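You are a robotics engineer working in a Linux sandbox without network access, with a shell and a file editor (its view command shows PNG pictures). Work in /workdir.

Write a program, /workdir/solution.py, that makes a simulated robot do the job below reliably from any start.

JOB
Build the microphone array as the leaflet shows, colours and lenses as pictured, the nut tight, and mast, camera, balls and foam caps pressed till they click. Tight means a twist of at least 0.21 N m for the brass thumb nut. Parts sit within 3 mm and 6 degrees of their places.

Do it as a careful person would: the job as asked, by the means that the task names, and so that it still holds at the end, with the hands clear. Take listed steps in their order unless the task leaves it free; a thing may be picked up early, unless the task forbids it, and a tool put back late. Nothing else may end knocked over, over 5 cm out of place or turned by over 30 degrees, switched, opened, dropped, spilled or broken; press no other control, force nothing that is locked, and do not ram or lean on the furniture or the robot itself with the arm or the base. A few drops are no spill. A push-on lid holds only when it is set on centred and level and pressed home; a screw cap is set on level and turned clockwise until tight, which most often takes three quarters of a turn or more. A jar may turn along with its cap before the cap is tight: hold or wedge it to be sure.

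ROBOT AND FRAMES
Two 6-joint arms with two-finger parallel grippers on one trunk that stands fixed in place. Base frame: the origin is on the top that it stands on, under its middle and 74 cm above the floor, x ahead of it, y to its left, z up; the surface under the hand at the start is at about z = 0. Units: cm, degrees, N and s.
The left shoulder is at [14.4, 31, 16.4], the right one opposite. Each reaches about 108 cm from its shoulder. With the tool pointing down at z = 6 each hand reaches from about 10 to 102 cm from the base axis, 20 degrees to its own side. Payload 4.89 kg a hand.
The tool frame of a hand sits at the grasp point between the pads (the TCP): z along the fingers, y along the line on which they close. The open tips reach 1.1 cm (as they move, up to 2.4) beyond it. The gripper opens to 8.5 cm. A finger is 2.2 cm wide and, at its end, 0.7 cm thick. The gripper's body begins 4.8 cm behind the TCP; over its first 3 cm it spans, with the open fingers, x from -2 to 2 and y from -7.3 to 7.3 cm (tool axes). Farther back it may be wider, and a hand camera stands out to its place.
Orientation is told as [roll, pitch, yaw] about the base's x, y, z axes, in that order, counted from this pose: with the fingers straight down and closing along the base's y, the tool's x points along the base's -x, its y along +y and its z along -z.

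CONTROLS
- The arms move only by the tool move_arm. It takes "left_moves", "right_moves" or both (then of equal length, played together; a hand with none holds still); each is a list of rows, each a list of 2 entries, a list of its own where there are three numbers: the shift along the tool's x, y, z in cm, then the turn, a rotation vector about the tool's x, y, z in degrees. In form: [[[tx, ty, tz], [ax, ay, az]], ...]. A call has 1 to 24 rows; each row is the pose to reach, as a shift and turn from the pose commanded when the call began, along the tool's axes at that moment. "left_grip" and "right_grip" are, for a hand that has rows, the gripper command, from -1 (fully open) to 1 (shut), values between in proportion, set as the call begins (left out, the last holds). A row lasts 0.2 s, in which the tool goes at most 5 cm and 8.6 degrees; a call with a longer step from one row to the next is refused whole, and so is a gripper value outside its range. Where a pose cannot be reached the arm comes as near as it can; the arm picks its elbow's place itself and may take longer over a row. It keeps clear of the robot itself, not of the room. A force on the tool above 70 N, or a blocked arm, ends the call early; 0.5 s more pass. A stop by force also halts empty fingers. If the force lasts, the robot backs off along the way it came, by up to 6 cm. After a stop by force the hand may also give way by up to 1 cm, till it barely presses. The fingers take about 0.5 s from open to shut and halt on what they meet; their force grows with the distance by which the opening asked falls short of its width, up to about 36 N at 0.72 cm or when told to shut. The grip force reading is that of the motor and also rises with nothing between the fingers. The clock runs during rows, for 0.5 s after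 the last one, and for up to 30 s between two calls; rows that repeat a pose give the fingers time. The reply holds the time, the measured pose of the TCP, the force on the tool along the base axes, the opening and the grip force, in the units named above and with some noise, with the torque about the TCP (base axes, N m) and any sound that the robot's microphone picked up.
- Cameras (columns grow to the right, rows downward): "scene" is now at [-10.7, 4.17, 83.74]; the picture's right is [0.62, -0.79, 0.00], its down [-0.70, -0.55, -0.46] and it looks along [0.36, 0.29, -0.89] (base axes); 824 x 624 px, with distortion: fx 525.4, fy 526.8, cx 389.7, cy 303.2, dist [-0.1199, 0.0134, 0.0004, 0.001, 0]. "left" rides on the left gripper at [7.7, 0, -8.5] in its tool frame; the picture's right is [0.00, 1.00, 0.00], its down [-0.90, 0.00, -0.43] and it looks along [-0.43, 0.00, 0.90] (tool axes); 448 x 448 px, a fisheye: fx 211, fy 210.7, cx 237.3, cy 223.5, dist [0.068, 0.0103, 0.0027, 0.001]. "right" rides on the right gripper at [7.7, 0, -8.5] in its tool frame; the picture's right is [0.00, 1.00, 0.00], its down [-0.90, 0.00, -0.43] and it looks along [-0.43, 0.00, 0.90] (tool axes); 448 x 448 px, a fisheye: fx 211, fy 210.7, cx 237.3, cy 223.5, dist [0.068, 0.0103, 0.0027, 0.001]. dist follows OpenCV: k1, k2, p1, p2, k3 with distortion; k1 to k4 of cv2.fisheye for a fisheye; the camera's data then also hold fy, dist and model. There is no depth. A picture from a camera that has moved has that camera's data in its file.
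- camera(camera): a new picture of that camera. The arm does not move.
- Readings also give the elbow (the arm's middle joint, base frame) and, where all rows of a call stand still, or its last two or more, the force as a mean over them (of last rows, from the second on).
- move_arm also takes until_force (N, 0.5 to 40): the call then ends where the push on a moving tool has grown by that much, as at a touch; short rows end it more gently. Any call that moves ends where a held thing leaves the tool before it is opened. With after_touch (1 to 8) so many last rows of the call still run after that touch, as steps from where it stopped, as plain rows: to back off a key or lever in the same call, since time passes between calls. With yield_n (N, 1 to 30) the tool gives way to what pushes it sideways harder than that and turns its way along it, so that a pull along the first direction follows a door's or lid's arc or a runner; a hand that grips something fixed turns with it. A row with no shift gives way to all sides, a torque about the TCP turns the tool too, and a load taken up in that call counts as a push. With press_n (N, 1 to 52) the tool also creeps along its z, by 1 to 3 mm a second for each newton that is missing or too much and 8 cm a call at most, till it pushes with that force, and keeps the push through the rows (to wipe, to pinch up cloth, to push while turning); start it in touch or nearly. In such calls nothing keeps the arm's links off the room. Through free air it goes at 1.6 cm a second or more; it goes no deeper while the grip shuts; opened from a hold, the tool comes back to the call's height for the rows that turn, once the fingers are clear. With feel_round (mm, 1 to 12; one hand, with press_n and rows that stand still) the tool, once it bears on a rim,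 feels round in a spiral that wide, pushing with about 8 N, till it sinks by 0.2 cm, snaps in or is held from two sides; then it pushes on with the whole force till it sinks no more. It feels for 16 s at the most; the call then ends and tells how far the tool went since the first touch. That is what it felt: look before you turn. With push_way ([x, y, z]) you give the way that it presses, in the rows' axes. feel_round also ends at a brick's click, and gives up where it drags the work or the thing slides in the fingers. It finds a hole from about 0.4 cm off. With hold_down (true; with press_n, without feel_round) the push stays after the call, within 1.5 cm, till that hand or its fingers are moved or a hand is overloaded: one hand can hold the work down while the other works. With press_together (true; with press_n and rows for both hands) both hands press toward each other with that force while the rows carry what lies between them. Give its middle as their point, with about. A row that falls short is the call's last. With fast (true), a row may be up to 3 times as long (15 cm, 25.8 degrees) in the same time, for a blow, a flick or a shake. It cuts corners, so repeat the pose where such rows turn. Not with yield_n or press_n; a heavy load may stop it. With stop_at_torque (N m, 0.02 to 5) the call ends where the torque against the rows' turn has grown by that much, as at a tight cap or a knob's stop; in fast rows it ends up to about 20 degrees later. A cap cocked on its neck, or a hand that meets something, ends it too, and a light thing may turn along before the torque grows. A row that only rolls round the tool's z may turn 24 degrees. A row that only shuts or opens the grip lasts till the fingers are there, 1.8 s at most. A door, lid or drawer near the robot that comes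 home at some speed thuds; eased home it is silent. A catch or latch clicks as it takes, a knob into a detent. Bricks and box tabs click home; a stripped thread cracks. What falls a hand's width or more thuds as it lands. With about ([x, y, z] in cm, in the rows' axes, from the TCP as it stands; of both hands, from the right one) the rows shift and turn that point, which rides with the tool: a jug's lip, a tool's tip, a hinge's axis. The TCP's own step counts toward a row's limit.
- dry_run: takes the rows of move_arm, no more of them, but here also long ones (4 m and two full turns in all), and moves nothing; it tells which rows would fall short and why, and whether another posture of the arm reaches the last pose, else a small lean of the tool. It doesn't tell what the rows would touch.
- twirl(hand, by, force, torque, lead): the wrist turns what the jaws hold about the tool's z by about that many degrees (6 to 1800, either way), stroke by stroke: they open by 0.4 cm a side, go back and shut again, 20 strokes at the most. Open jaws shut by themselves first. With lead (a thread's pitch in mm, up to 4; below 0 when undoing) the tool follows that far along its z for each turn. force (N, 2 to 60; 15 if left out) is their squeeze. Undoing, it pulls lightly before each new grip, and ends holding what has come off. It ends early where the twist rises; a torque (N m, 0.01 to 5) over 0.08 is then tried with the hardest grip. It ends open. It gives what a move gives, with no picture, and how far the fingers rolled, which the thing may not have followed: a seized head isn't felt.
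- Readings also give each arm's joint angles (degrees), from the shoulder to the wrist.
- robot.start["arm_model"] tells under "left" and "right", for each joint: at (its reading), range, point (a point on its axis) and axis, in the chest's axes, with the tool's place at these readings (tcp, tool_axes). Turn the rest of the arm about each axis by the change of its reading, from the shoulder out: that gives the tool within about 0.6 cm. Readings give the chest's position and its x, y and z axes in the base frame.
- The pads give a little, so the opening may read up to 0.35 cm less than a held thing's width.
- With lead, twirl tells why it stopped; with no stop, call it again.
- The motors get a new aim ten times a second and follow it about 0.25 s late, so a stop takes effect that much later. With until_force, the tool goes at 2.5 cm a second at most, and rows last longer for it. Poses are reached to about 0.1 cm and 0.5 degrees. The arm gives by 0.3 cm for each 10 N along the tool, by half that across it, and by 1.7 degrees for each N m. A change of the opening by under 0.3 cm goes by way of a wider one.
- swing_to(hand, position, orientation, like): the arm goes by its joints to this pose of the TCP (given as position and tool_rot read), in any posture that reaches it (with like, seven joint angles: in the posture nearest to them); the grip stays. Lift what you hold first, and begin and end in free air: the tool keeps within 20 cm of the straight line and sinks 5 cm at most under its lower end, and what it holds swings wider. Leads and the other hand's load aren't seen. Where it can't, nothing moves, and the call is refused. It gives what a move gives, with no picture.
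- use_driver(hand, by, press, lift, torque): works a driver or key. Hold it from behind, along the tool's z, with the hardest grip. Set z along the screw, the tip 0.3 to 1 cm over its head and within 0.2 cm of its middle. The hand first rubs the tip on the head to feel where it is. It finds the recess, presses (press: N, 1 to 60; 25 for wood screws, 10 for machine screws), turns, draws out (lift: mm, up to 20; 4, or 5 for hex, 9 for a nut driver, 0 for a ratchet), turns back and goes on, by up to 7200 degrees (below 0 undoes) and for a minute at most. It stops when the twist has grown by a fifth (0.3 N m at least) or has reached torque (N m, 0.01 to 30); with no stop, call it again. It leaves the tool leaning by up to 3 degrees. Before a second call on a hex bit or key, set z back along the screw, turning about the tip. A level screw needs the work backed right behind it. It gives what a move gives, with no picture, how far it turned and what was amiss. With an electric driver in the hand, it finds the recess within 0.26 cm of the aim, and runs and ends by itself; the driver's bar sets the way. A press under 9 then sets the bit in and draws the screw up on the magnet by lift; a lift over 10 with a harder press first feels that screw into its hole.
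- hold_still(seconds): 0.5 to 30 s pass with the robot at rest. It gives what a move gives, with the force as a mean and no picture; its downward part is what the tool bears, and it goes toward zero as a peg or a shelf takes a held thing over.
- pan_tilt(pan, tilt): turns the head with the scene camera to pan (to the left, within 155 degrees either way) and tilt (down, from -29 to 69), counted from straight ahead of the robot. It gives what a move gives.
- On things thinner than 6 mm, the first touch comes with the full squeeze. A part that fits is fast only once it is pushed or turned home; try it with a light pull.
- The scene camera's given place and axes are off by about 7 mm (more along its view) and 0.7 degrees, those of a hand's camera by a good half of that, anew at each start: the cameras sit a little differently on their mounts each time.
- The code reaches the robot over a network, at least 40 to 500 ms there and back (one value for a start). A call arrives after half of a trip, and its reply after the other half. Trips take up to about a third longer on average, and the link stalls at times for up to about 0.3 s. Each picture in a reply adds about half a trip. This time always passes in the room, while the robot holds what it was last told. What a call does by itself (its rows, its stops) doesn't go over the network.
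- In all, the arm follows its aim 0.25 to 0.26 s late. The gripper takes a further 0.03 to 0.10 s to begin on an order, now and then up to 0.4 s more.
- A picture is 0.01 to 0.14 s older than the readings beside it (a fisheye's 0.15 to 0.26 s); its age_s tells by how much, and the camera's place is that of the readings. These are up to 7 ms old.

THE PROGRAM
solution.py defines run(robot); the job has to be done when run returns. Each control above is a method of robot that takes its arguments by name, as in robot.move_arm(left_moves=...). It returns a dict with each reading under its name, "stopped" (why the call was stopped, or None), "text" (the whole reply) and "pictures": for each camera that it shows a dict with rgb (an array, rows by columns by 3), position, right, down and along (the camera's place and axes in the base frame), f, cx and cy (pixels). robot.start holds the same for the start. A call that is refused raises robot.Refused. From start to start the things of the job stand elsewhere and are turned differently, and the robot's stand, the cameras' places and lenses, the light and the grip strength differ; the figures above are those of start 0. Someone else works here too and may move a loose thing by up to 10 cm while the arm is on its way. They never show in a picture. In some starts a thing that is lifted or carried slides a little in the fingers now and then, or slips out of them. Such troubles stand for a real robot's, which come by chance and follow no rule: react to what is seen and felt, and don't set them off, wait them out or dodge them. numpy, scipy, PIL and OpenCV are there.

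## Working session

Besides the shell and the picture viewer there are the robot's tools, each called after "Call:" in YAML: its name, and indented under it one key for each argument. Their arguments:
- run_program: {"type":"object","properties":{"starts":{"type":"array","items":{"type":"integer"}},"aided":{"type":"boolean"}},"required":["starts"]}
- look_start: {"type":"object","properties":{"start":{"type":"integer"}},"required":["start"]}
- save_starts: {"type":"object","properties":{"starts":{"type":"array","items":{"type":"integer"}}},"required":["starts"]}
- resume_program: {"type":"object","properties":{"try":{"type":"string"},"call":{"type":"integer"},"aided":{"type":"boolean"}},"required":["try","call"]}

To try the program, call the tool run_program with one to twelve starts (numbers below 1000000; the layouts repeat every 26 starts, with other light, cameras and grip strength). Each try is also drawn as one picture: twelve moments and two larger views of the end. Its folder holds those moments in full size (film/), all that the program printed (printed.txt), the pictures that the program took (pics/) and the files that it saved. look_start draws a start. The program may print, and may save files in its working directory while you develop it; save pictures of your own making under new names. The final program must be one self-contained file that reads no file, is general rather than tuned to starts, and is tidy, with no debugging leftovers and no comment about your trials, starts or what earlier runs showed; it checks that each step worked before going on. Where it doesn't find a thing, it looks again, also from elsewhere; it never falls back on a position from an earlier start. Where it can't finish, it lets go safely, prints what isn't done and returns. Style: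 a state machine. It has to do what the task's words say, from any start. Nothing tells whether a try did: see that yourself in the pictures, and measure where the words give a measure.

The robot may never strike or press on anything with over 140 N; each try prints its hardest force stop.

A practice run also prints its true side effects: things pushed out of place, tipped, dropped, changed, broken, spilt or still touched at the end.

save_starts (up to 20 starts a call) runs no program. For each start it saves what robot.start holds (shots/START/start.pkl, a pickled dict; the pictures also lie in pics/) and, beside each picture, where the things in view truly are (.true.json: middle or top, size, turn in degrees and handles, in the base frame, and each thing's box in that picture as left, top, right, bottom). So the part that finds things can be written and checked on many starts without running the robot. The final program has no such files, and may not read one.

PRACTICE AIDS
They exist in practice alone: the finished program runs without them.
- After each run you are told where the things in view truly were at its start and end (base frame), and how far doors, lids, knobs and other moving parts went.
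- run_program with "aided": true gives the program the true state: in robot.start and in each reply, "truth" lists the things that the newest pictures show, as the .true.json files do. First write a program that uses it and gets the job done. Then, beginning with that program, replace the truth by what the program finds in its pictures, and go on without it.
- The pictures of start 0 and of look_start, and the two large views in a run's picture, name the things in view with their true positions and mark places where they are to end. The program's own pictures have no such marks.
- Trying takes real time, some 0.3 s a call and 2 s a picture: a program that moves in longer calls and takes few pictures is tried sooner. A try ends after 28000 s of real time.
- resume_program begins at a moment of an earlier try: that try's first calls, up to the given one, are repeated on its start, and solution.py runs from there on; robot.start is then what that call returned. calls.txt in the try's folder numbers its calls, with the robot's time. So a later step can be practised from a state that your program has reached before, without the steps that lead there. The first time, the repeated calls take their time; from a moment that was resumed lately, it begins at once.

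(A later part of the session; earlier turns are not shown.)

```bash
cd /workdir && sed -n 975,1040p runs/040_start146/log.txt | cut -c1-260
```

```text
      view 107 
      fit CAP (0, 1) sup 0.83 n136 change [-0.06 -0.11  0.    0.    0.   -0.  ]
next_step [cap] right t1351.6 c685 w1645 p76
   SNAP 685
choose [cap] right t1351.6 c685 w1645 p76
approach [cap] right t1351.6 c685 w1645 p76
        dry (row 23: the arm would meet the other arm; short by 6.6 cm and 0.0 degrees; no clear posture reaches the last pose from here)
        dry (row 23: the arm would meet the other arm; short by 6.2 cm and 0.0 degrees; no clear posture reaches the last pose from here)
        dry (row 23: the arm would meet the other arm; short by 7.1 cm and 0.0 degrees; no clear posture reaches the last pose from here)
        dry (row 23: the arm would meet the other arm; short by 7.0 cm and 0.0 degrees; no clear posture reaches the last pose from here)
        dry (row 23: the arm would meet the robot's body; short by 4.1 cm and 0.0 degrees; no clear posture reaches the last pose from here)
        dry (row 23: the arm would meet the robot's body; short by 4.1 cm and 0.0 degrees; no clear posture reaches the last pose from here)
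        dry (row 23: the arm would meet the other arm; short by 6.9 cm and 0.0 degrees; no clear posture reaches the last pose from here)
        dry (row 23: the arm would meet the robot's body; short by 4.3 cm and 0.0 degrees; no clear posture reaches the last pose from here)
        dry (row 23: the arm would meet the robot's body; short by 4.3 cm and 0.0 degrees; no clear posture reaches the last pose from here)
        dry (row 24: the arm would meet the robot's body; short by 2.3 cm and 0.0 degrees; no clear posture reaches the last pose from here; i
        c699 move {'right_moves': 15, 'right_grip': -0.03529411764705892} t1362.7 [40.42, 17.9, 20.92] [0.3, -15.6, 2.8] F [-0.7, 0.2, 0.1] w 4.47 0.2 M [0.02, 0.02, 0.02] 
        c700 move {'right_moves': 14, 'right_grip': -0.03529411764705892} t1366.4 [8.35, 29.87, 20.95] [0.0, -30.0, 90.3] F [-0.2, 0.1, -0.6] w 4.47 0.0 M [-0.01, -0.01, 0.01] 
        c701 move {'right_moves': 4, 'right_grip': -0.03529411764705892} t1368.0 [8.16, 29.92, 8.17] [0.1, -30.0, 90.2] F [0.4, 0.0, 0.0] w 4.47 0.0 M [0.0, -0.01, 0.03] 
      grip [ 8.32 31.2   2.97] y90.0 t150.0 cost 2.91 open 4.4 target seat part [ 8.32 31.99  0.  ] y-0.0 t0.0
sight [cap] right t1368.0 c701 w1661 p78
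        c702 hold {'seconds': 0.6} t1369.5 [8.16, 29.91, 8.2] [0.1, -30.0, 90.2] F [0.3, -0.1, -1.2] w 4.47 0.0 M [0.01, 0.0, 0.02] 
      view 108 tb [ 0.08 -0.09  0.03] yaw -75.0 tilt 0
      fit CAP (0, 1) sup 0.76 n129 change [-0.07  0.08  0.    0.    0.    0.  ]
take [cap] right t1369.5 c703 w1664 p78
        c704 move {'until_force': 6, 'right_moves': 8} t1372.5 [8.24, 30.02, 5.03] [0.1, -29.9, 89.7] F [-0.5, 0.0, 0.0] w 4.47 0.0 M [0.01, -0.01, 0.04] 
        c705 move {'until_force': 6, 'right_moves': 6} t1373.7 [8.19, 30.1, 4.94] [0.1, -30.0, 89.7] F [-0.8, 0.5, -0.1] w 4.47 0.0 M [-0.02, 0.04, 0.03] ["right hand out of reach, approached as far as the arm can: row 2 (row 2: the arm would meet the robot's 
   !!! Trouble('the right arm stopped short: out of reach')
recover [cap] right t1373.7 c705 w1667 p78
        c706 hold {'seconds': 0.6} t1375.1 [8.19, 30.1, 4.95] [0.1, -30.0, 89.7] F [0.0, 0.3, 0.6] w 4.47 0.0 M [0.0, 0.02, -0.02] 
        c707 move {'right_moves': 8} t1376.4 [8.28, 30.15, 5.65] [0.1, -30.0, 89.7] F [0.3, -0.1, 0.3] w 4.47 0.1 M [-0.02, -0.01, 0.03] ["right hand out of reach, approached as far as the arm can: row 2 (row 2: the arm would meet the robot's body; "]
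   !!! Trouble('the right arm stopped short: out of reach')
recover [cap] right t1376.4 c707 w1670 p78
        c708 hold {'seconds': 0.6} t1377.8 [8.27, 30.16, 5.65] [0.1, -30.0, 89.7] F [0.0, 0.3, -0.4] w 4.47 0.0 M [0.02, 0.0, 0.01] 
        c709 move {'right_moves': 8} t1378.8 [8.27, 30.16, 5.65] [0.1, -30.0, 89.7] F [-1.3, 0.4, -0.8] w 4.47 0.0 M [0.0, 0.0, -0.01] ["right hand out of reach, approached as far as the arm can: row 1 (row 1: the arm would meet the robot's body; "]
   !!! Trouble('the right arm stopped short: out of reach')
recover [cap] right t1378.8 c709 w1671 p78
        c710 hold {'seconds': 0.6} t1380.2 [8.27, 30.16, 5.65] [0.1, -30.0, 89.7] F [0.4, 0.2, -0.3] w 4.47 0.1 M [0.03, -0.02, -0.01] 
        c711 move {'right_moves': 8} t1382.7 [8.22, 30.09, 11.73] [0.1, -29.9, 89.7] F [-0.7, 0.4, -1.0] w 4.47 0.1 M [0.04, -0.01, 0.02] 
   SNAP 711
choose [cap] right t1382.7 c711 w1674 p78
approach [cap] right t1382.7 c711 w1675 p79
        dry (row 23: the arm would meet the other arm; short by 6.6 cm and 0.0 degrees; no clear posture reaches the last pose from here)
        dry (row 23: the arm would meet the other arm; short by 6.1 cm and 0.0 degrees; no clear posture reaches the last pose from here)
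        dry (row 23: the arm would meet the other arm; short by 7.1 cm and 0.0 degrees; no clear posture reaches the last pose from here)
        dry (row 23: the arm would meet the other arm; short by 6.8 cm and 0.0 degrees; no clear posture reaches the last pose from here)
        dry (row 23: the arm would meet the robot's body; short by 3.8 cm and 0.0 degrees; no clear posture reaches the last pose from here)
        dry (row 23: the arm would meet the robot's body; short by 4.2 cm and 0.0 degrees; no clear posture reaches the last pose from here)
        dry (row 23: the arm would meet the robot's body; short by 4.2 cm and 0.0 degrees; no clear posture reaches the last pose from here)
        dry (row 23: the arm would meet the other arm; short by 11.1 cm and 0.0 degrees; no clear posture reaches the last pose from here)
        dry (row 23: the arm would meet the robot's body; short by 4.3 cm and 0.0 degrees; no clear posture reaches the last pose from here)
        dry (row 24: the arm would meet the robot's body; short by 2.1 cm and 0.0 degrees; no clear posture reaches the last pose from here)
        dry (row 24: the arm would meet the robot's body; short by 2.3 cm and 0.0 degrees; no clear posture reaches the last pose from here)
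        dry (row 23: the arm would meet the robot's body; short by 4.0 cm and 0.0 degrees; no clear posture reaches the last pose from here)
        dry (row 23: the arm would meet the robot's body; short by 4.6 cm and 0.0 degrees; no clear posture reaches the last pose from here)
        dry (row 23: the arm would meet the robot's body; short by 4.3 cm and 0.0 degrees; no clear posture reaches the last pose from here)
        dry (row 23: the arm would meet the other arm; short by 8.5 cm and 0.0 degrees; no clear posture reaches the last pose from here)
        dry (row 23: the arm would meet the robot's body; short by 4.4 cm and 0.0 degrees; no clear posture reaches the last pose from here)
        c730 move {'right_moves': 5, 'right_grip': -0.03529411764705892} t1393.6 [8.92, 29.43, 7.79] [-0.2, -45.2, 105.2] F [-0.2, 0.0, -0.6] w 4.47 0.1 M [0.01, -0.02, 0.0] 
      grip [ 8.53 30.99  2.72] y105.0 t135.0 cost 3.90 open 4.4 target seat part [ 8.24 32.07  0.  ] y-0.0 t0.0
sight [cap] right t1393.6 c730 w1688 p80
        c731 hold {'seconds': 0.6} t1395.0 [8.92, 29.43, 7.79] [-0.2, -45.2, 105.2] F [-0.1, 0.1, -0.5] w 4.47 0.1 M [-0.02, -0.02, 0.0] 
      view 109 tb [ 0.16 -0.17  0.03] yaw -75.0 tilt 0
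      fit CAP (0, 1) sup 0.65 n129 change [-0.02 -0.    0.    0.    0.    0.  ]
take [cap] right t1395.0 c732 w1690 p80
        c733 move {'until_force': 6, 'right_moves': 8} t1398.0 [8.94, 29.2, 4.4] [-0.2, -45.2, 105.2] F [0.6, 1.0, 0.0] w 4.47 0.1 M [-0.01, 0.01, 0.05] 
```

```bash
cd /workdir && sed -n 112,165p runs/040_start146/log.txt | cut -c1-260
```

```text
      fit MIC (0, 1) sup 0.78 n682 change [ 0.19 -0.14  0.    0.    0.    0.  ]
      fit MIC (0, 1) sup 0.75 n689 change [ 0.2  -0.03  0.    0.    0.    0.  ]
      fit MIC (0, 1) sup 0.75 n706 change [0.03 0.1  0.   0.   0.   0.  ]
      fit MIC (0, 1) sup 0.72 n654 change [ 0.06 -0.07  0.    0.    0.    0.  ]
      cpu 16.8
choose_station [base] right t181.9 c120 w224 p19
      station [56.8  -2.36  0.  ] lacking []
   SNAP 120
choose [base] right t181.9 c120 w227 p20
approach [base] right t181.9 c120 w227 p20
        c123 move {'right_moves': 11, 'right_grip': -1.0} t202.0 [25.36, 39.62, 10.44] [-0.2, 0.2, -6.0] F [0.3, 0.6, 0.7] w 8.52 0.0 M [-0.03, 0.02, 0.03] 
      grip [25.34 39.61  2.67] y-5.8 t180.0 cost 0.24 open 8.5 target seat part [25.59 42.05  0.  ] y-95.8 t0.0
sight [base] right t202.0 c123 w239 p20
        c124 hold {'seconds': 0.6} t203.4 [25.39, 39.62, 10.43] [-0.2, 0.2, -6.1] F [0.0, 0.2, 0.1] w 8.52 0.0 M [0.0, 0.02, 0.0] 
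      view 26 tb [ 0.11 -0.05  0.07] yaw -96.0 tilt 0
      fit BASE (0, 1, 5) sup 0.74 n634 change [-0.01  0.05  0.    0.    0.    0.12]
take [base] right t203.4 c125 w242 p21
        c126 move {'until_force': 6, 'right_moves': 12} t207.3 [25.18, 39.48, 5.16] [0.2, 0.1, -5.7] F [0.0, -0.8, -1.0] w 8.52 0.0 M [0.02, -0.01, 0.01] 
        c127 move {'until_force': 6, 'right_moves': 7} t209.9 [25.42, 39.78, 2.68] [0.2, 0.1, -5.7] F [-1.2, -1.5, -0.3] w 8.52 0.0 M [0.01, -0.01, 0.0] ['stopped in row 7 (right hand): the force on the tool changed by as much as was asked; the commanded pose 
        c128 move {'right_moves': 1, 'right_grip': -1.0} t210.9 [25.43, 39.78, 2.7] [0.2, 0.1, -5.7] F [0.4, -0.1, 0.4] w 8.52 0.3 M [0.02, 0.0, 0.0] 
   !!! Trouble('the fingers did not get hold of the base')
recover [base] right t210.9 c128 w247 p21
        c129 hold {'seconds': 0.6} t212.4 [25.43, 39.78, 2.7] [0.2, 0.1, -5.7] F [0.3, -0.8, -0.8] w 8.52 0.3 M [0.01, 0.02, -0.02] 
        c130 move {'right_moves': 7} t214.6 [25.41, 39.77, 8.74] [0.2, 0.1, -5.7] F [0.1, -0.1, 0.0] w 8.52 0.1 M [-0.01, 0.0, 0.02] 
search [base] right t214.6 c130 w250 p21
        c132 move {'right_moves': 14, 'right_grip': -1.0} t218.7 [24.95, 40.91, 14.53] [0.0, 0.1, 94.9] F [0.3, -0.4, -0.2] w 8.52 0.2 M [0.01, 0.01, 0.01] 
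        c133 move {'right_moves': 13, 'right_grip': -1.0} t222.2 [24.63, 42.07, 19.95] [0.2, 0.1, -172.4] F [0.2, -0.4, 0.4] w 8.52 0.0 M [-0.01, 0.03, -0.03] 
        c134 hold {'seconds': 0.6} t223.6 [24.64, 42.07, 19.95] [0.2, 0.1, -172.5] F [0.1, -0.3, -0.2] w 8.52 0.1 M [0.0, -0.04, -0.01] 
      view 27 tb [ 0.12 -0.1   0.07] yaw -96.0 tilt 0
        c137 move {'right_moves': 17, 'right_grip': -1.0} t228.7 [25.37, 41.66, 20.06] [0.0, 0.1, 67.1] F [0.0, 0.4, 0.1] w 8.52 0.0 M [-0.01, 0.0, 0.02] 
        c138 move {'right_moves': 17, 'right_grip': -1.0} t233.1 [26.16, 41.29, 19.95] [-0.1, 0.3, -52.5] F [-0.5, -0.6, -1.1] w 8.52 0.0 M [0.01, -0.01, 0.01] 
        c139 hold {'seconds': 0.6} t234.5 [26.16, 41.29, 19.96] [0.0, 0.3, -52.4] F [-0.4, -0.2, -0.2] w 8.52 0.0 M [-0.01, -0.03, 0.0] 
      view 28 tb [ 0.12 -0.1   0.07] yaw -96.0 tilt 0
      fit BASE (0, 1, 5) sup 0.86 n1126 change [ 0.08  0.09  0.    0.    0.   -0.15]
      fit BASE (0, 1, 5) sup 0.30 n1085 change [-0.49 -0.17  0.    0.    0.    0.54]
      fit BASE (0, 1, 5) sup 0.28 n978 change [-0.31  0.37  0.    0.    0.   -4.78]
      fit BASE (0, 1, 5) sup 0.26 n968 change [ 0.46 -0.41  0.    0.    0.   -3.9 ]
      fit BASE (0, 1, 5) sup 0.28 n751 change [-0.06  0.7   0.    0.    0.    0.81]
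      fit BASE (0, 1, 5) sup 0.32 n707 change [-0.28 -0.54  0.    0.    0.   -1.1 ]
   SNAP 140
choose [base] right t234.5 c140 w269 p23
approach [base] right t234.5 c140 w269 p23
        c143 move {'right_moves': 8, 'right_grip': -1.0} t240.2 [25.36, 39.77, 10.43] [-0.2, 0.1, -5.5] F [0.3, 0.3, 1.0] w 8.52 0.1 M [-0.02, -0.01, 0.01] 
      grip [25.3  39.67  2.67] y-5.7 t180.0 cost 0.20 open 8.5 target seat part [25.54 42.11  0.  ] y-95.7 t0.0
sight [base] right t240.2 c143 w274 p23
        c144 hold {'seconds': 0.6} t241.7 [25.36, 39.77, 10.42] [-0.2, 0.1, -5.6] F [-0.6, -0.9, -1.0] w 8.52 0.1 M [0.02, 0.04, 0.0] 
      view 29 tb [ 0.16 -0.11  0.07] yaw -96.0 tilt 0
      fit BASE (0, 1, 5) sup 0.72 n633 change [ 0.02 -0.    0.    0.    0.    0.08]
take [base] right t241.7 c145 w277 p23
        c146 move {'until_force': 6, 'right_moves': 12} t245.6 [25.36, 39.55, 5.15] [0.0, -0.3, -5.6] F [-0.4, 0.0, 0.3] w 8.52 0.1 M [0.0, -0.01, 0.02] 
        c147 move {'until_force': 6, 'right_moves': 6} t247.6 [25.27, 39.73, 2.59] [0.3, 0.0, -5.6] F [-0.1, -0.6, -0.4] w 8.52 0.0 M [0.0, -0.02, 0.0] 
        c148 move {'right_moves': 1, 'right_grip': 1.0} t249.4 [25.25, 39.62, 2.62] [-0.2, 0.3, -5.7] F [-0.4, -4.4, 1.1] w 8.13 30.0 M [-0.59, 0.14, 0.03] 
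        c149 hold {'seconds': 0.6} t250.8 [25.25, 39.62, 2.61] [-0.2, 0.3, -5.7] F [-1.8, -6.7, 2.8] w 8.13 29.3 M [-0.28, 0.14, 0.01] 
      view 30 tb [ 0.14 -0.11  0.07] yaw -96.0 tilt 0
```

```bash
cd /workdir && cat src/00_head.py src/10_vision.py
```

```text
"""Builds the microphone array of the leaflet with two arms and their hand cameras."""

import dataclasses
import functools
import heapq
import itertools

import cv2
import numpy as np
from scipy import ndimage, optimize
from scipy.spatial.transform import Rotation, Slerp

# ---------------------------------------------------------------- poses

DOWN = np.diag([-1.0, 1.0, -1.0])
UP = np.array([0.0, 0.0, 1.0])


def turn(vector):
    """Rotation matrix of a rotation vector in degrees."""
    return Rotation.from_rotvec(vector, degrees=True).as_matrix()


def wrap(angle, period=360.0):
    return (angle + period / 2) % period - period / 2


def heading(angle):
    return np.array([np.cos(np.radians(angle)), np.sin(np.radians(angle)), 0.0])


def bearing(vector):
    return np.degrees(np.arctan2(vector[1], vector[0]))


def ramp(value, low, high):
    return np.clip((value - low) / (high - low), 0, 1)


def unit(vectors):
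    return vectors / (np.linalg.norm(vectors, axis=-1, keepdims=True) + 1e-12)


class Pose:
    """A place in cm and a rotation matrix; a * b chains two poses."""

    def __init__(self, place=(0, 0, 0), axes=None):
        self.p = np.array(place, float)
        self.R = np.eye(3) if axes is None else np.array(axes, float)

    def __mul__(self, other):
        return Pose(self.p + self.R @ other.p, self.R @ other.R)

    def inverse(self):
        return Pose(-self.R.T @ self.p, self.R.T)

    def apply(self, points):
        return np.asarray(points, float) @ self.R.T + self.p

    def shifted(self, shift):
        return Pose(self.p + shift, self.R)

    def nudged(self, change):
        """Shifted by change[:3] and turned about its own place by change[3:], in outer axes."""
        return Pose(self.p + change[:3], turn(change[3:]) @ self.R)

    def gap(self, other):
        """The change that nudges this pose onto the other."""
        return np.r_[other.p - self.p, Rotation.from_matrix(other.R @ self.R.T).as_rotvec(degrees=True)]

    @property
    def yaw(self):
        return np.degrees(np.arctan2(-self.R[0, 1], self.R[1, 1]))

    @property
    def tilt(self):
        return np.degrees(np.arccos(np.clip(self.R[2, 2], -1, 1)))


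def standing(place, yaw=0.0):
    """Pose of an upright thing."""
    return Pose(place, turn([0, 0, yaw]))


def pointing_down(place, yaw=0.0, lean=0.0):
    """Pose of a tool with its fingers down; a positive lean, about the closing line, raises the camera's side."""
    return Pose(place, turn([0, 0, yaw]) @ turn([0, lean, 0]) @ DOWN)


def circle(radius, height, count=8, at=(0, 0)):
    return np.array([radius * heading(angle) + [*at, height] for angle in np.arange(count) * 360 / count])


def lattice(xs, ys, zs):
    return np.array(list(itertools.product(xs, ys, zs)), float)


def around(corners, step):
    """Points at most a step apart along a closed polygon."""
    sides = zip(corners, np.roll(corners, -1, axis=0))
    return np.concatenate([np.linspace(a, b, 1 + int(np.linalg.norm(b - a) / step), endpoint=False) for a, b in sides])


# ---------------------------------------------------------------- solids


@dataclasses.dataclass
class Block:
    """Room that something takes up: a box, widened by a radius across its z axis."""

    pose: Pose
    half: tuple
    radius: float = 0.0

    def placed(self, pose):
        return Block(pose * self.pose, self.half, self.radius)


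class Box:
    """A box between two heights, turned about the vertical."""

    def __init__(self, length, width, low, high, at=(0, 0), yaw=0.0):
        self.pose = standing((at[0], at[1], (low + high) / 2), yaw)
        self.half = np.array([length, width, high - low]) / 2
        self.blocks = [Block(self.pose, self.half)]

    def holds(self, points, margin=0.0):
        return (np.abs((points - self.pose.p) @ self.pose.R) < self.half + margin).all(-1)

    def creases(self, spacing):
        points, tangents = [], []
        for axis in range(3):
            count = max(2, int(round(2 * self.half[axis] / spacing)))
            for signs in itertools.product((-1, 1), repeat=2):
                line = np.tile(np.insert(np.array(signs, float), axis, 0), (count, 1))
                line[:, axis] = (np.arange(count) + 0.5) / count * 1.8 - 0.9
                points.append(self.pose.apply(line * self.half))
                tangents.append(np.tile(self.pose.R[:, axis], (count, 1)))
        return np.concatenate(points), np.concatenate(tangents)

    def limbs(self, eye, spacing):
        return np.zeros((0, 3)), np.zeros((0, 3))


class RoundedBox(Box):
    """An unturned box whose edges are rounded, so that only its outline shows."""

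    def __init__(self, length, width, low, high, rounding):
        super().__init__(length, width, low, high)
        self.rounding, self.core = rounding, self.half - rounding

    def holds(self, points, margin=0.0):
        beyond = np.maximum(np.abs(points - self.pose.p) - self.core, 0)
        return np.linalg.norm(beyond, axis=-1) < self.rounding + margin

    def creases(self, spacing):
        return np.zeros((0, 3)), np.zeros((0, 3))

    def limbs(self, eye, spacing):
        points, tangents = super().creases(spacing)
        spine = np.clip(points - self.pose.p, -self.core, self.core)
        outward = np.sign(spine) * (1 - np.abs(tangents))
        normals = unit(np.cross(tangents, eye - points))
        normals *= np.sign((normals * outward).sum(1, keepdims=True))
        grazed = (normals * outward > -0.05).all(1)
        return (self.pose.p + spine + self.rounding * normals)[grazed], tangents[grazed]


class Lathe:
    """A solid of revolution from its (radius, height) corners, lowest first."""

    def __init__(self, corners, at=(0, 0)):
        self.radii, heights = np.array(corners, float).T
        self.heights = heights + 1e-4 * np.arange(len(heights))
        self.middle = np.array([at[0], at[1], 0.0])
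        self.blocks = [
            Block(Pose([*at, (low + high) / 2]), (0, 0, (high - low) / 2), max(first, second))
            for (first, low), (second, high) in zip(corners, corners[1:])
            if high > low
        ]

    def holds(self, points, margin=0.0):
        x, y, z = np.moveaxis(points - self.middle, -1, 0)
        within = (z > self.heights[0] - margin) & (z < self.heights[-1] + margin)
        return within & (np.hypot(x, y) < np.interp(z, self.heights, self.radii) + margin)

    def creases(self, spacing):
        points, tangents = [], []
        for radius, height in zip(self.radii, self.heights):
            count = max(10, int(round(2 * np.pi * radius / spacing)))
            angle = (np.arange(count) + 0.5) * 2 * np.pi / count
            points.append(np.c_[radius * np.cos(angle), radius * np.sin(angle), np.full(count, height)])
            tangents.append(np.c_[-np.sin(angle), np.cos(angle), np.zeros(count)])
        return np.concatenate(points) + self.middle, np.concatenate(tangents)

    def limbs(self, eye, spacing):
        x, y, z = eye - self.middle
        points, tangents = [np.zeros((0, 3))], [np.zeros((0, 3))]
        for r0, r1, h0, h1 in zip(self.radii, self.radii[1:], self.heights, self.heights[1:]):
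            if h1 - h0 < 0.05:
                continue
            cosine = (r0 + (r1 - r0) / (h1 - h0) * (z - h0)) / (np.hypot(x, y) + 1e-9)
            if abs(cosine) >= 1:
                continue
            count = max(1, int(round((h1 - h0) / spacing)))
            for angle in np.arctan2(y, x) + np.array([-1, 1]) * np.arccos(cosine):
                low, high = (np.array([r * np.cos(angle), r * np.sin(angle), h]) for r, h in ((r0, h0), (r1, h1)))
                points.append(low + np.outer((np.arange(count) + 0.5) / count, high - low))
                tangents.append(np.tile(unit(high - low), (count, 1)))
        return np.concatenate(points) + self.middle, np.concatenate(tangents)


class Sphere:
    def __init__(self, radius, height):
        self.radius, self.middle = radius, np.array([0.0, 0.0, height])
        self.blocks = [Block(Pose(self.middle), (0, 0, radius), radius)]

    def holds(self, points, margin=0.0):
        return np.linalg.norm(points - self.middle, axis=-1) < self.radius + margin

    def creases(self, spacing):
        return np.zeros((0, 3)), np.zeros((0, 3))

    def limbs(self, eye, spacing):
        way = eye - self.middle
        sine = self.radius / np.linalg.norm(way)
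        first = unit(np.cross(way, [0.3, 0.5, 0.1]))
        second = np.cross(unit(way), first)
        angle = np.arange(0, 2 * np.pi, spacing / self.radius)[:, None]
        ring = np.cos(angle) * first + np.sin(angle) * second
        points = self.middle + self.radius * (sine * unit(way) + np.sqrt(1 - sine**2) * ring)
        return points, np.cross(unit(way), ring)


def rod(diameter, low, high, at=(0, 0)):
    return Lathe([(diameter / 2, low), (diameter / 2, high)], at)


class Shape:
    """Solids less holes, with the edges that an eye can see of them."""

    def __init__(self, solids, holes=(), spacing=0.2):
        self.solids, self.holes, self.spacing = solids, holes, spacing
        self.blocks = [block for solid in solids for block in solid.blocks]
        lines = [piece.creases(spacing) for piece in (*solids, *holes)]
        points, tangents = (np.concatenate(part) for part in zip(*lines))
        outlines = [solid.limbs(eye, spacing)[0] for solid in solids for eye in 50 * np.eye(3)]
        self.hull = np.concatenate([points, *outlines])
        self.reach = np.linalg.norm(np.ptp(self.hull, axis=0))
        self.middle = (self.hull.min(0) + self.hull.max(0)) / 2
        first = unit(np.cross(tangents, [0.13, 0.29, 0.95]))
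        second = np.cross(tangents, first)
        angle = np.linspace(0, 2 * np.pi, 24, endpoint=False)[:, None, None]
        filled = self.holds(points + 0.04 * (np.cos(angle) * first + np.sin(angle) * second)).mean(0)
        self.sharp = (filled > 0.1) & (filled < 0.9) & (np.abs(filled - 0.5) > 0.03)
        self.points, self.tangents = points, tangents

    def holds(self, points, margin=0.0):
        inside = np.zeros(points.shape[:-1], bool)
        for solid in self.solids:
            inside |= solid.holds(points, margin)
        for hole in self.holes:
            inside &= ~hole.holds(points, -margin + 1e-3)
        return inside

    def crown(self, up):
        """Points just inside the side of the shape that faces a way."""
        spans = zip(self.hull.min(0) + 0.35, self.hull.max(0) - 0.35)
        points = lattice(*(np.linspace(low, high, 2 + int((high - low) / 0.55)) for low, high in spans))
        return points[self.holds(points, -0.25) & ~self.holds(points + 0.6 * up, -0.25)]

    def hides(self, points, eye, margin=-0.02):
        """Whether the shape lies between each point and the eye."""
        steps = np.geomspace(0.06, self.reach, 36)[:, None, None]
        return self.holds(points + steps * unit(eye - points), margin).any(0)

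    def edges(self, eye):
        lines = [(self.points[self.sharp], self.tangents[self.sharp])]
        lines += [solid.limbs(eye, self.spacing) for solid in self.solids]
        points, tangents = (np.concatenate(part) for part in zip(*lines))
        seen = ~self.hides(points, eye) & (np.abs((tangents * unit(eye - points)).sum(1)) < 0.97)
        return points[seen], tangents[seen]


# ---------------------------------------------------------------- the gripper and its camera

FULL_OPENING = 8.5
LENS = np.array([7.7, 0.0, -8.5])


def tip_reach(opening):
    """How far the fingertips stand beyond the TCP."""
    return np.sqrt(5.75**2 - (opening / 2 - 0.56) ** 2) - 3.3


def finger_blocks(opening):
    """Corners of convex blocks that enclose the fingers and their links, in the tool frame."""
    inner, tip = opening / 2, tip_reach(opening)
    blocks = []
    for side in (-1, 1):
        for half, outline in (
            (1.1, [(inner, tip), (inner + 0.7, tip), (inner + 1.3, tip - 3.3), (inner, tip - 3.8)]),
            (1.4, [(inner, tip - 3.6), (inner + 1.3, tip - 3.2), (inner + 3.2, tip - 4.8), (inner + 3.2, tip - 5.6)]),
            (2.0, [(inner, tip - 4.2), (inner + 1.3, tip - 4.2), (0.6, -8.0), (2.0, -8.0)]),
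            (1.4, [(inner + 2.0, tip - 5.0), (inner + 3.2, tip - 5.0), (7.0, -8.8), (5.0, -8.8)]),
        ):
            blocks.append(np.array([(x, side * y, z) for x in (-half, half) for y, z in outline]))
    return blocks


class View:
    """A picture of a hand camera, with the camera's pose corrected by its measured mounting."""

    def __init__(self, picture, mounting, tool, opening):
        axes = np.stack([picture["right"], picture["down"], picture["along"]], 1)
        self.told = Pose(picture["position"], Rotation.from_matrix(axes).as_matrix())
        self.tool, self.opening = tool, opening
        self.focal = np.array([picture["f"], picture["fy"]])
        self.centre = np.array([picture["cx"], picture["cy"]])
        self.bend = np.r_[1.0, picture["dist"]][::-1]
        self.rgb = cv2.GaussianBlur(np.asarray(picture["rgb"], np.uint8), (0, 0), 0.7)
        self.remount(mounting)

    def remount(self, mounting):
        self.camera = self.told * Pose().nudged(mounting)
        self.eye = self.camera.p
        self.__dict__.pop("clear", None)

    def project(self, points):
        local = (np.asarray(points, float) - self.eye) @ self.camera.R
        off_axis = np.hypot(local[..., 0], local[..., 1]) + 1e-9
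        angle = np.arctan2(off_axis, local[..., 2])
        scale = angle * np.polyval(self.bend, angle**2) / off_axis
        return local[..., :2] * scale[..., None] * self.focal + self.centre

    def rays(self, pixels):
        offset = (np.asarray(pixels, float) - self.centre) / self.focal
        bent = np.linalg.norm(offset, axis=-1, keepdims=True) + 1e-9
        angles = np.linspace(0, 1.6, 400)
        angle = np.interp(bent, angles * np.polyval(self.bend, angles**2), angles)
        return np.concatenate([offset / bent * np.sin(angle), np.cos(angle)], -1) @ self.camera.R.T

    def on_plane(self, pixels, height=0.0):
        rays = self.rays(pixels)
        return self.eye + rays * (height - self.eye[2]) / np.minimum(rays[..., 2:], -1e-3)

    @staticmethod
    def sample(image, pixels):
        """Values of an image of bytes, from zero to one, at a two-dimensional array of pixels; zero outside of it."""
        return cv2.remap(image, pixels.astype(np.float32), None, cv2.INTER_LINEAR) / np.float32(255)

    def clear(self):
        """White where the picture shows the room, black on the gripper and outside the lens."""
        mask = np.zeros(self.rgb.shape[:2], np.uint8)
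        cv2.circle(mask, tuple(int(c) for c in self.centre), int(1.12 * self.focal[0]), 255, -1)
        mask[int(self.project(self.tool.apply([2.0, 0, -5.2]))[1]) :] = 0
        for block in finger_blocks(self.opening):
            between = (block[:, None] + block[None]).reshape(-1, 3) / 2
            outline = cv2.convexHull(self.project(self.tool.apply(between)).round().astype(np.int32))
            cv2.fillConvexPoly(mask, outline, 0)
        return cv2.erode(mask, np.ones((5, 5), np.uint8), borderValue=0)

    def tones(self):
        """Images of how much each pixel looks like the table or like one of the parts' colours.

        Colours are counted from the table's own, which takes out the camera's cast and exposure.
        """
        logs = np.log(self.rgb + np.float32(6))
        light = logs.mean(-1)
        warm, green = logs[..., 0] - logs[..., 2], logs[..., 1] - (logs[..., 0] + logs[..., 2]) / 2
        usable = self.clear > 0
        table = usable & (warm > 0.25) & (warm < 1.1) & (light > np.percentile(light[usable], 95) - 0.7)
        if table.sum() < 500:
            table = usable
        light, warm, green = (x - np.median(x[table]) for x in (light, warm, green))
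        grey = ramp(np.maximum(np.abs(warm + 0.52) / 0.25, np.abs(green + 0.09) / 0.11), 1.2, 0.8)
        tones = {
            "wood": ramp(np.maximum(np.abs(warm - 0.03) / 0.27, np.abs(green) / 0.12), 1.2, 0.8) * ramp(light, -0.9, -0.7),
            "grey": grey,
            "pale": grey * ramp(light, -0.45, -0.2),
            "dark": grey * ramp(light, -0.2, -0.4),
            "black": grey * ramp(light, -0.7, -0.9),
            "unlit": ramp(light, -0.83, -0.93),
            "red": ramp(green, -0.14, -0.22) * ramp(warm, -0.15, 0.05),
            "yellow": ramp(green, 0.09, 0.16) * ramp(warm, 0.12, 0.28),
            "green": ramp(green, 0.08, 0.2) * ramp(warm, 0.0, -0.15),
            "blue": ramp(warm, -0.68, -0.85),
        }
        return {name: (255 * tone).astype(np.uint8) for name, tone in tones.items()}

    def tone_at(self, tone, points):
        return self.sample(self.tones[tone], self.project(points)[None])[0]

    def sees(self, points):
        return self.sample(self.clear, self.project(points)[None])[0] > 0.9


# ---------------------------------------------------------------- fitting shapes to pictures

SLIDE, SLIDE_TURN, ANY_WAY = (0, 1), (0, 1, 5), (0, 1, 2, 3, 4, 5)
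PROBE_STEP = 0.5


class Probes:
    """Contrast across a shape's edges in one view, and how each edge moves with the shape."""

    def __init__(self, view, shape, pose, span, screens=()):
        points, tangents = shape.edges(pose.inverse().apply(view.eye))
        points, tangents = pose.apply(points), tangents @ pose.R.T
        seen = view.sees(points) if len(points) else np.zeros(0, bool)
        for screen, place in screens:
            seen &= ~screen.hides(place.inverse().apply(points), place.inverse().apply(view.eye), 0.08)
        self.points, tangents = points[seen], tangents[seen]
        self.offsets = np.arange(-span, span + 0.01, PROBE_STEP)
        self.pixels = view.project(self.points)
        along = unit(view.project(self.points + 0.01 * tangents) - self.pixels)
        self.normals = along[:, ::-1] * [1, -1]
        moved = view.project(self.points + 0.01 * np.eye(3)[:, None]) - self.pixels
        by_shift = (moved * self.normals).sum(-1).T / 0.01
        self.rates = np.c_[by_shift, np.radians(np.cross(self.points - pose.p, by_shift))]
        self.contrast = np.zeros((0, len(self.offsets)))
        if len(self.points):
            stations = np.arange(-span - PROBE_STEP, span + PROBE_STEP + 0.01, PROBE_STEP)
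            line = self.pixels[:, None] + stations[:, None] * self.normals[:, None]
            colour = np.sqrt(sum(view.sample(view.rgb, line + s * along[:, None]) for s in (-1, 0, 1)) * 85 + 60)
            self.contrast = np.linalg.norm(colour[:, 2:] - colour[:, :-2], axis=-1) / (2 * PROBE_STEP)
            self.contrast *= view.sample(view.clear, line[:, 1:-1]) > 0.5

    def peaks(self):
        """Offset in pixels and strength of the edge nearest to each probe's middle."""
        level = self.contrast
        crest = (level[:, 1:-1] >= level[:, :-2]) & (level[:, 1:-1] > level[:, 2:])
        merit = crest * level[:, 1:-1] * np.exp(-((self.offsets[1:-1] / self.offsets[-1] * 1.5) ** 2))
        rows, best = np.arange(len(level)), merit.argmax(1) + 1
        before, top, after = (level[rows, best + step] for step in (-1, 0, 1))
        fine = np.clip(0.5 * (after - before) / np.maximum(2 * top - before - after, 1e-6), -0.5, 0.5)
        return self.offsets[best] + fine * PROBE_STEP, top * (merit.max(1) > 0)


@dataclasses.dataclass
class Fit:
    pose: Pose
    support: float
    count: int


def fit_shape(views, shape, pose, free, search=0.6, swing=0.0, screens=(), basis=None):
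    """Move a shape until its edges lie on those in the views.

    free lists the shifts (0 to 2) and turns (3 to 5) that may change, counted along basis.
    The first search covers that many cm and degrees. support is the share of edges that were met.
    """
    ways = np.kron(np.eye(2), np.eye(3) if basis is None else basis)[:, list(free)]
    if search:
        nearest = min(np.linalg.norm(view.eye - pose.p) for view in views)
        span = np.ceil(min(30, 240 * (1.5 * search + np.radians(swing) * shape.reach / 2) / nearest))
        probes = [Probes(view, shape, pose, span, screens) for view in views]
        contrast = np.concatenate([probe.contrast for probe in probes])
        if len(contrast) < 8:
            return Fit(pose, 0.0, 0)
        contrast = ndimage.gaussian_filter1d(np.tanh(contrast / 0.8), 1.0, axis=1)
        rates = np.concatenate([probe.rates for probe in probes]) @ ways
        limits = [search if index < 3 else swing for index in free]
        levels = max(3, min(25, int(6000 ** (1 / max(1, np.count_nonzero(limits))))) | 1)
        grid = np.array(list(itertools.product(*(np.linspace(-1, 1, levels) * l if l else [0] for l in limits))))
        pick = np.arange(0, len(rates), 1 + len(rates) // 500)
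        column = np.clip(np.rint((grid @ rates[pick].T + span) / PROBE_STEP), 0, contrast.shape[1] - 1).astype(int)
        pose = pose.nudged(ways @ grid[contrast[pick, column].sum(1).argmax()])
    support, count = 0.0, 0
    for span, scatter in ((3.5, 1.5), (2.5, 0.9), (2.0, 0.7), (2.0, 0.7)):
        probes = [Probes(view, shape, pose, span, screens) for view in views]
        count = sum(len(probe.points) for probe in probes)
        if count < 8:
            return Fit(pose, 0.0, count)
        offsets, strength = (np.concatenate(part) for part in zip(*(p.peaks() for p in probes if len(p.points))))
        rates = np.concatenate([probe.rates for probe in probes]) @ ways
        stiffness = np.diag([4.0 if index < 3 else 0.02 for index in free])
        change = np.zeros(len(free))
        for _ in range(5):
            miss = offsets - rates @ change
            weight = np.tanh(strength / 0.6) ** 2 / (1 + (miss / scatter) ** 2) ** 2
            change = np.linalg.solve((rates.T * weight) @ rates + stiffness, (rates.T * weight) @ offsets)
        pose = pose.nudged(ways @ change)
        support = float(np.mean((strength > 0.15) & (np.abs(miss) < 1.0)))
    return Fit(pose, support, count)


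def find_slide(view, shape, pose, sags, across):
    """The pose of a held shape that may have sagged by one of some heights and, less likely, slid the way across."""
    shifts, span = np.linspace(-0.6, 0.6, 25), 14
    scores = np.zeros((len(sags), len(shifts)))
    for row, sag in zip(scores, sags):
        probes = Probes(view, shape, pose.shifted(-sag * UP), span)
        if len(probes.points) > 7:
            sharp, blurred = (ndimage.gaussian_filter1d(np.tanh(probes.contrast / 0.3), width, axis=1) for width in (1, 5))
            columns = np.rint((np.outer(shifts, probes.rates[:, :3] @ across) + span) / PROBE_STEP).astype(int)
            row += (sharp - blurred)[np.arange(len(sharp)), np.clip(columns, 0, sharp.shape[1] - 1)].mean(1)
            row *= 1 - 0.2 * np.sqrt(max(sag, -2 * sag)) - 1.2 * shifts**2
    down, aside = np.unravel_index(scores.argmax(), scores.shape)
    return pose.shifted(shifts[aside] * across - sags[down] * UP) if scores.max() > 0 else pose
```

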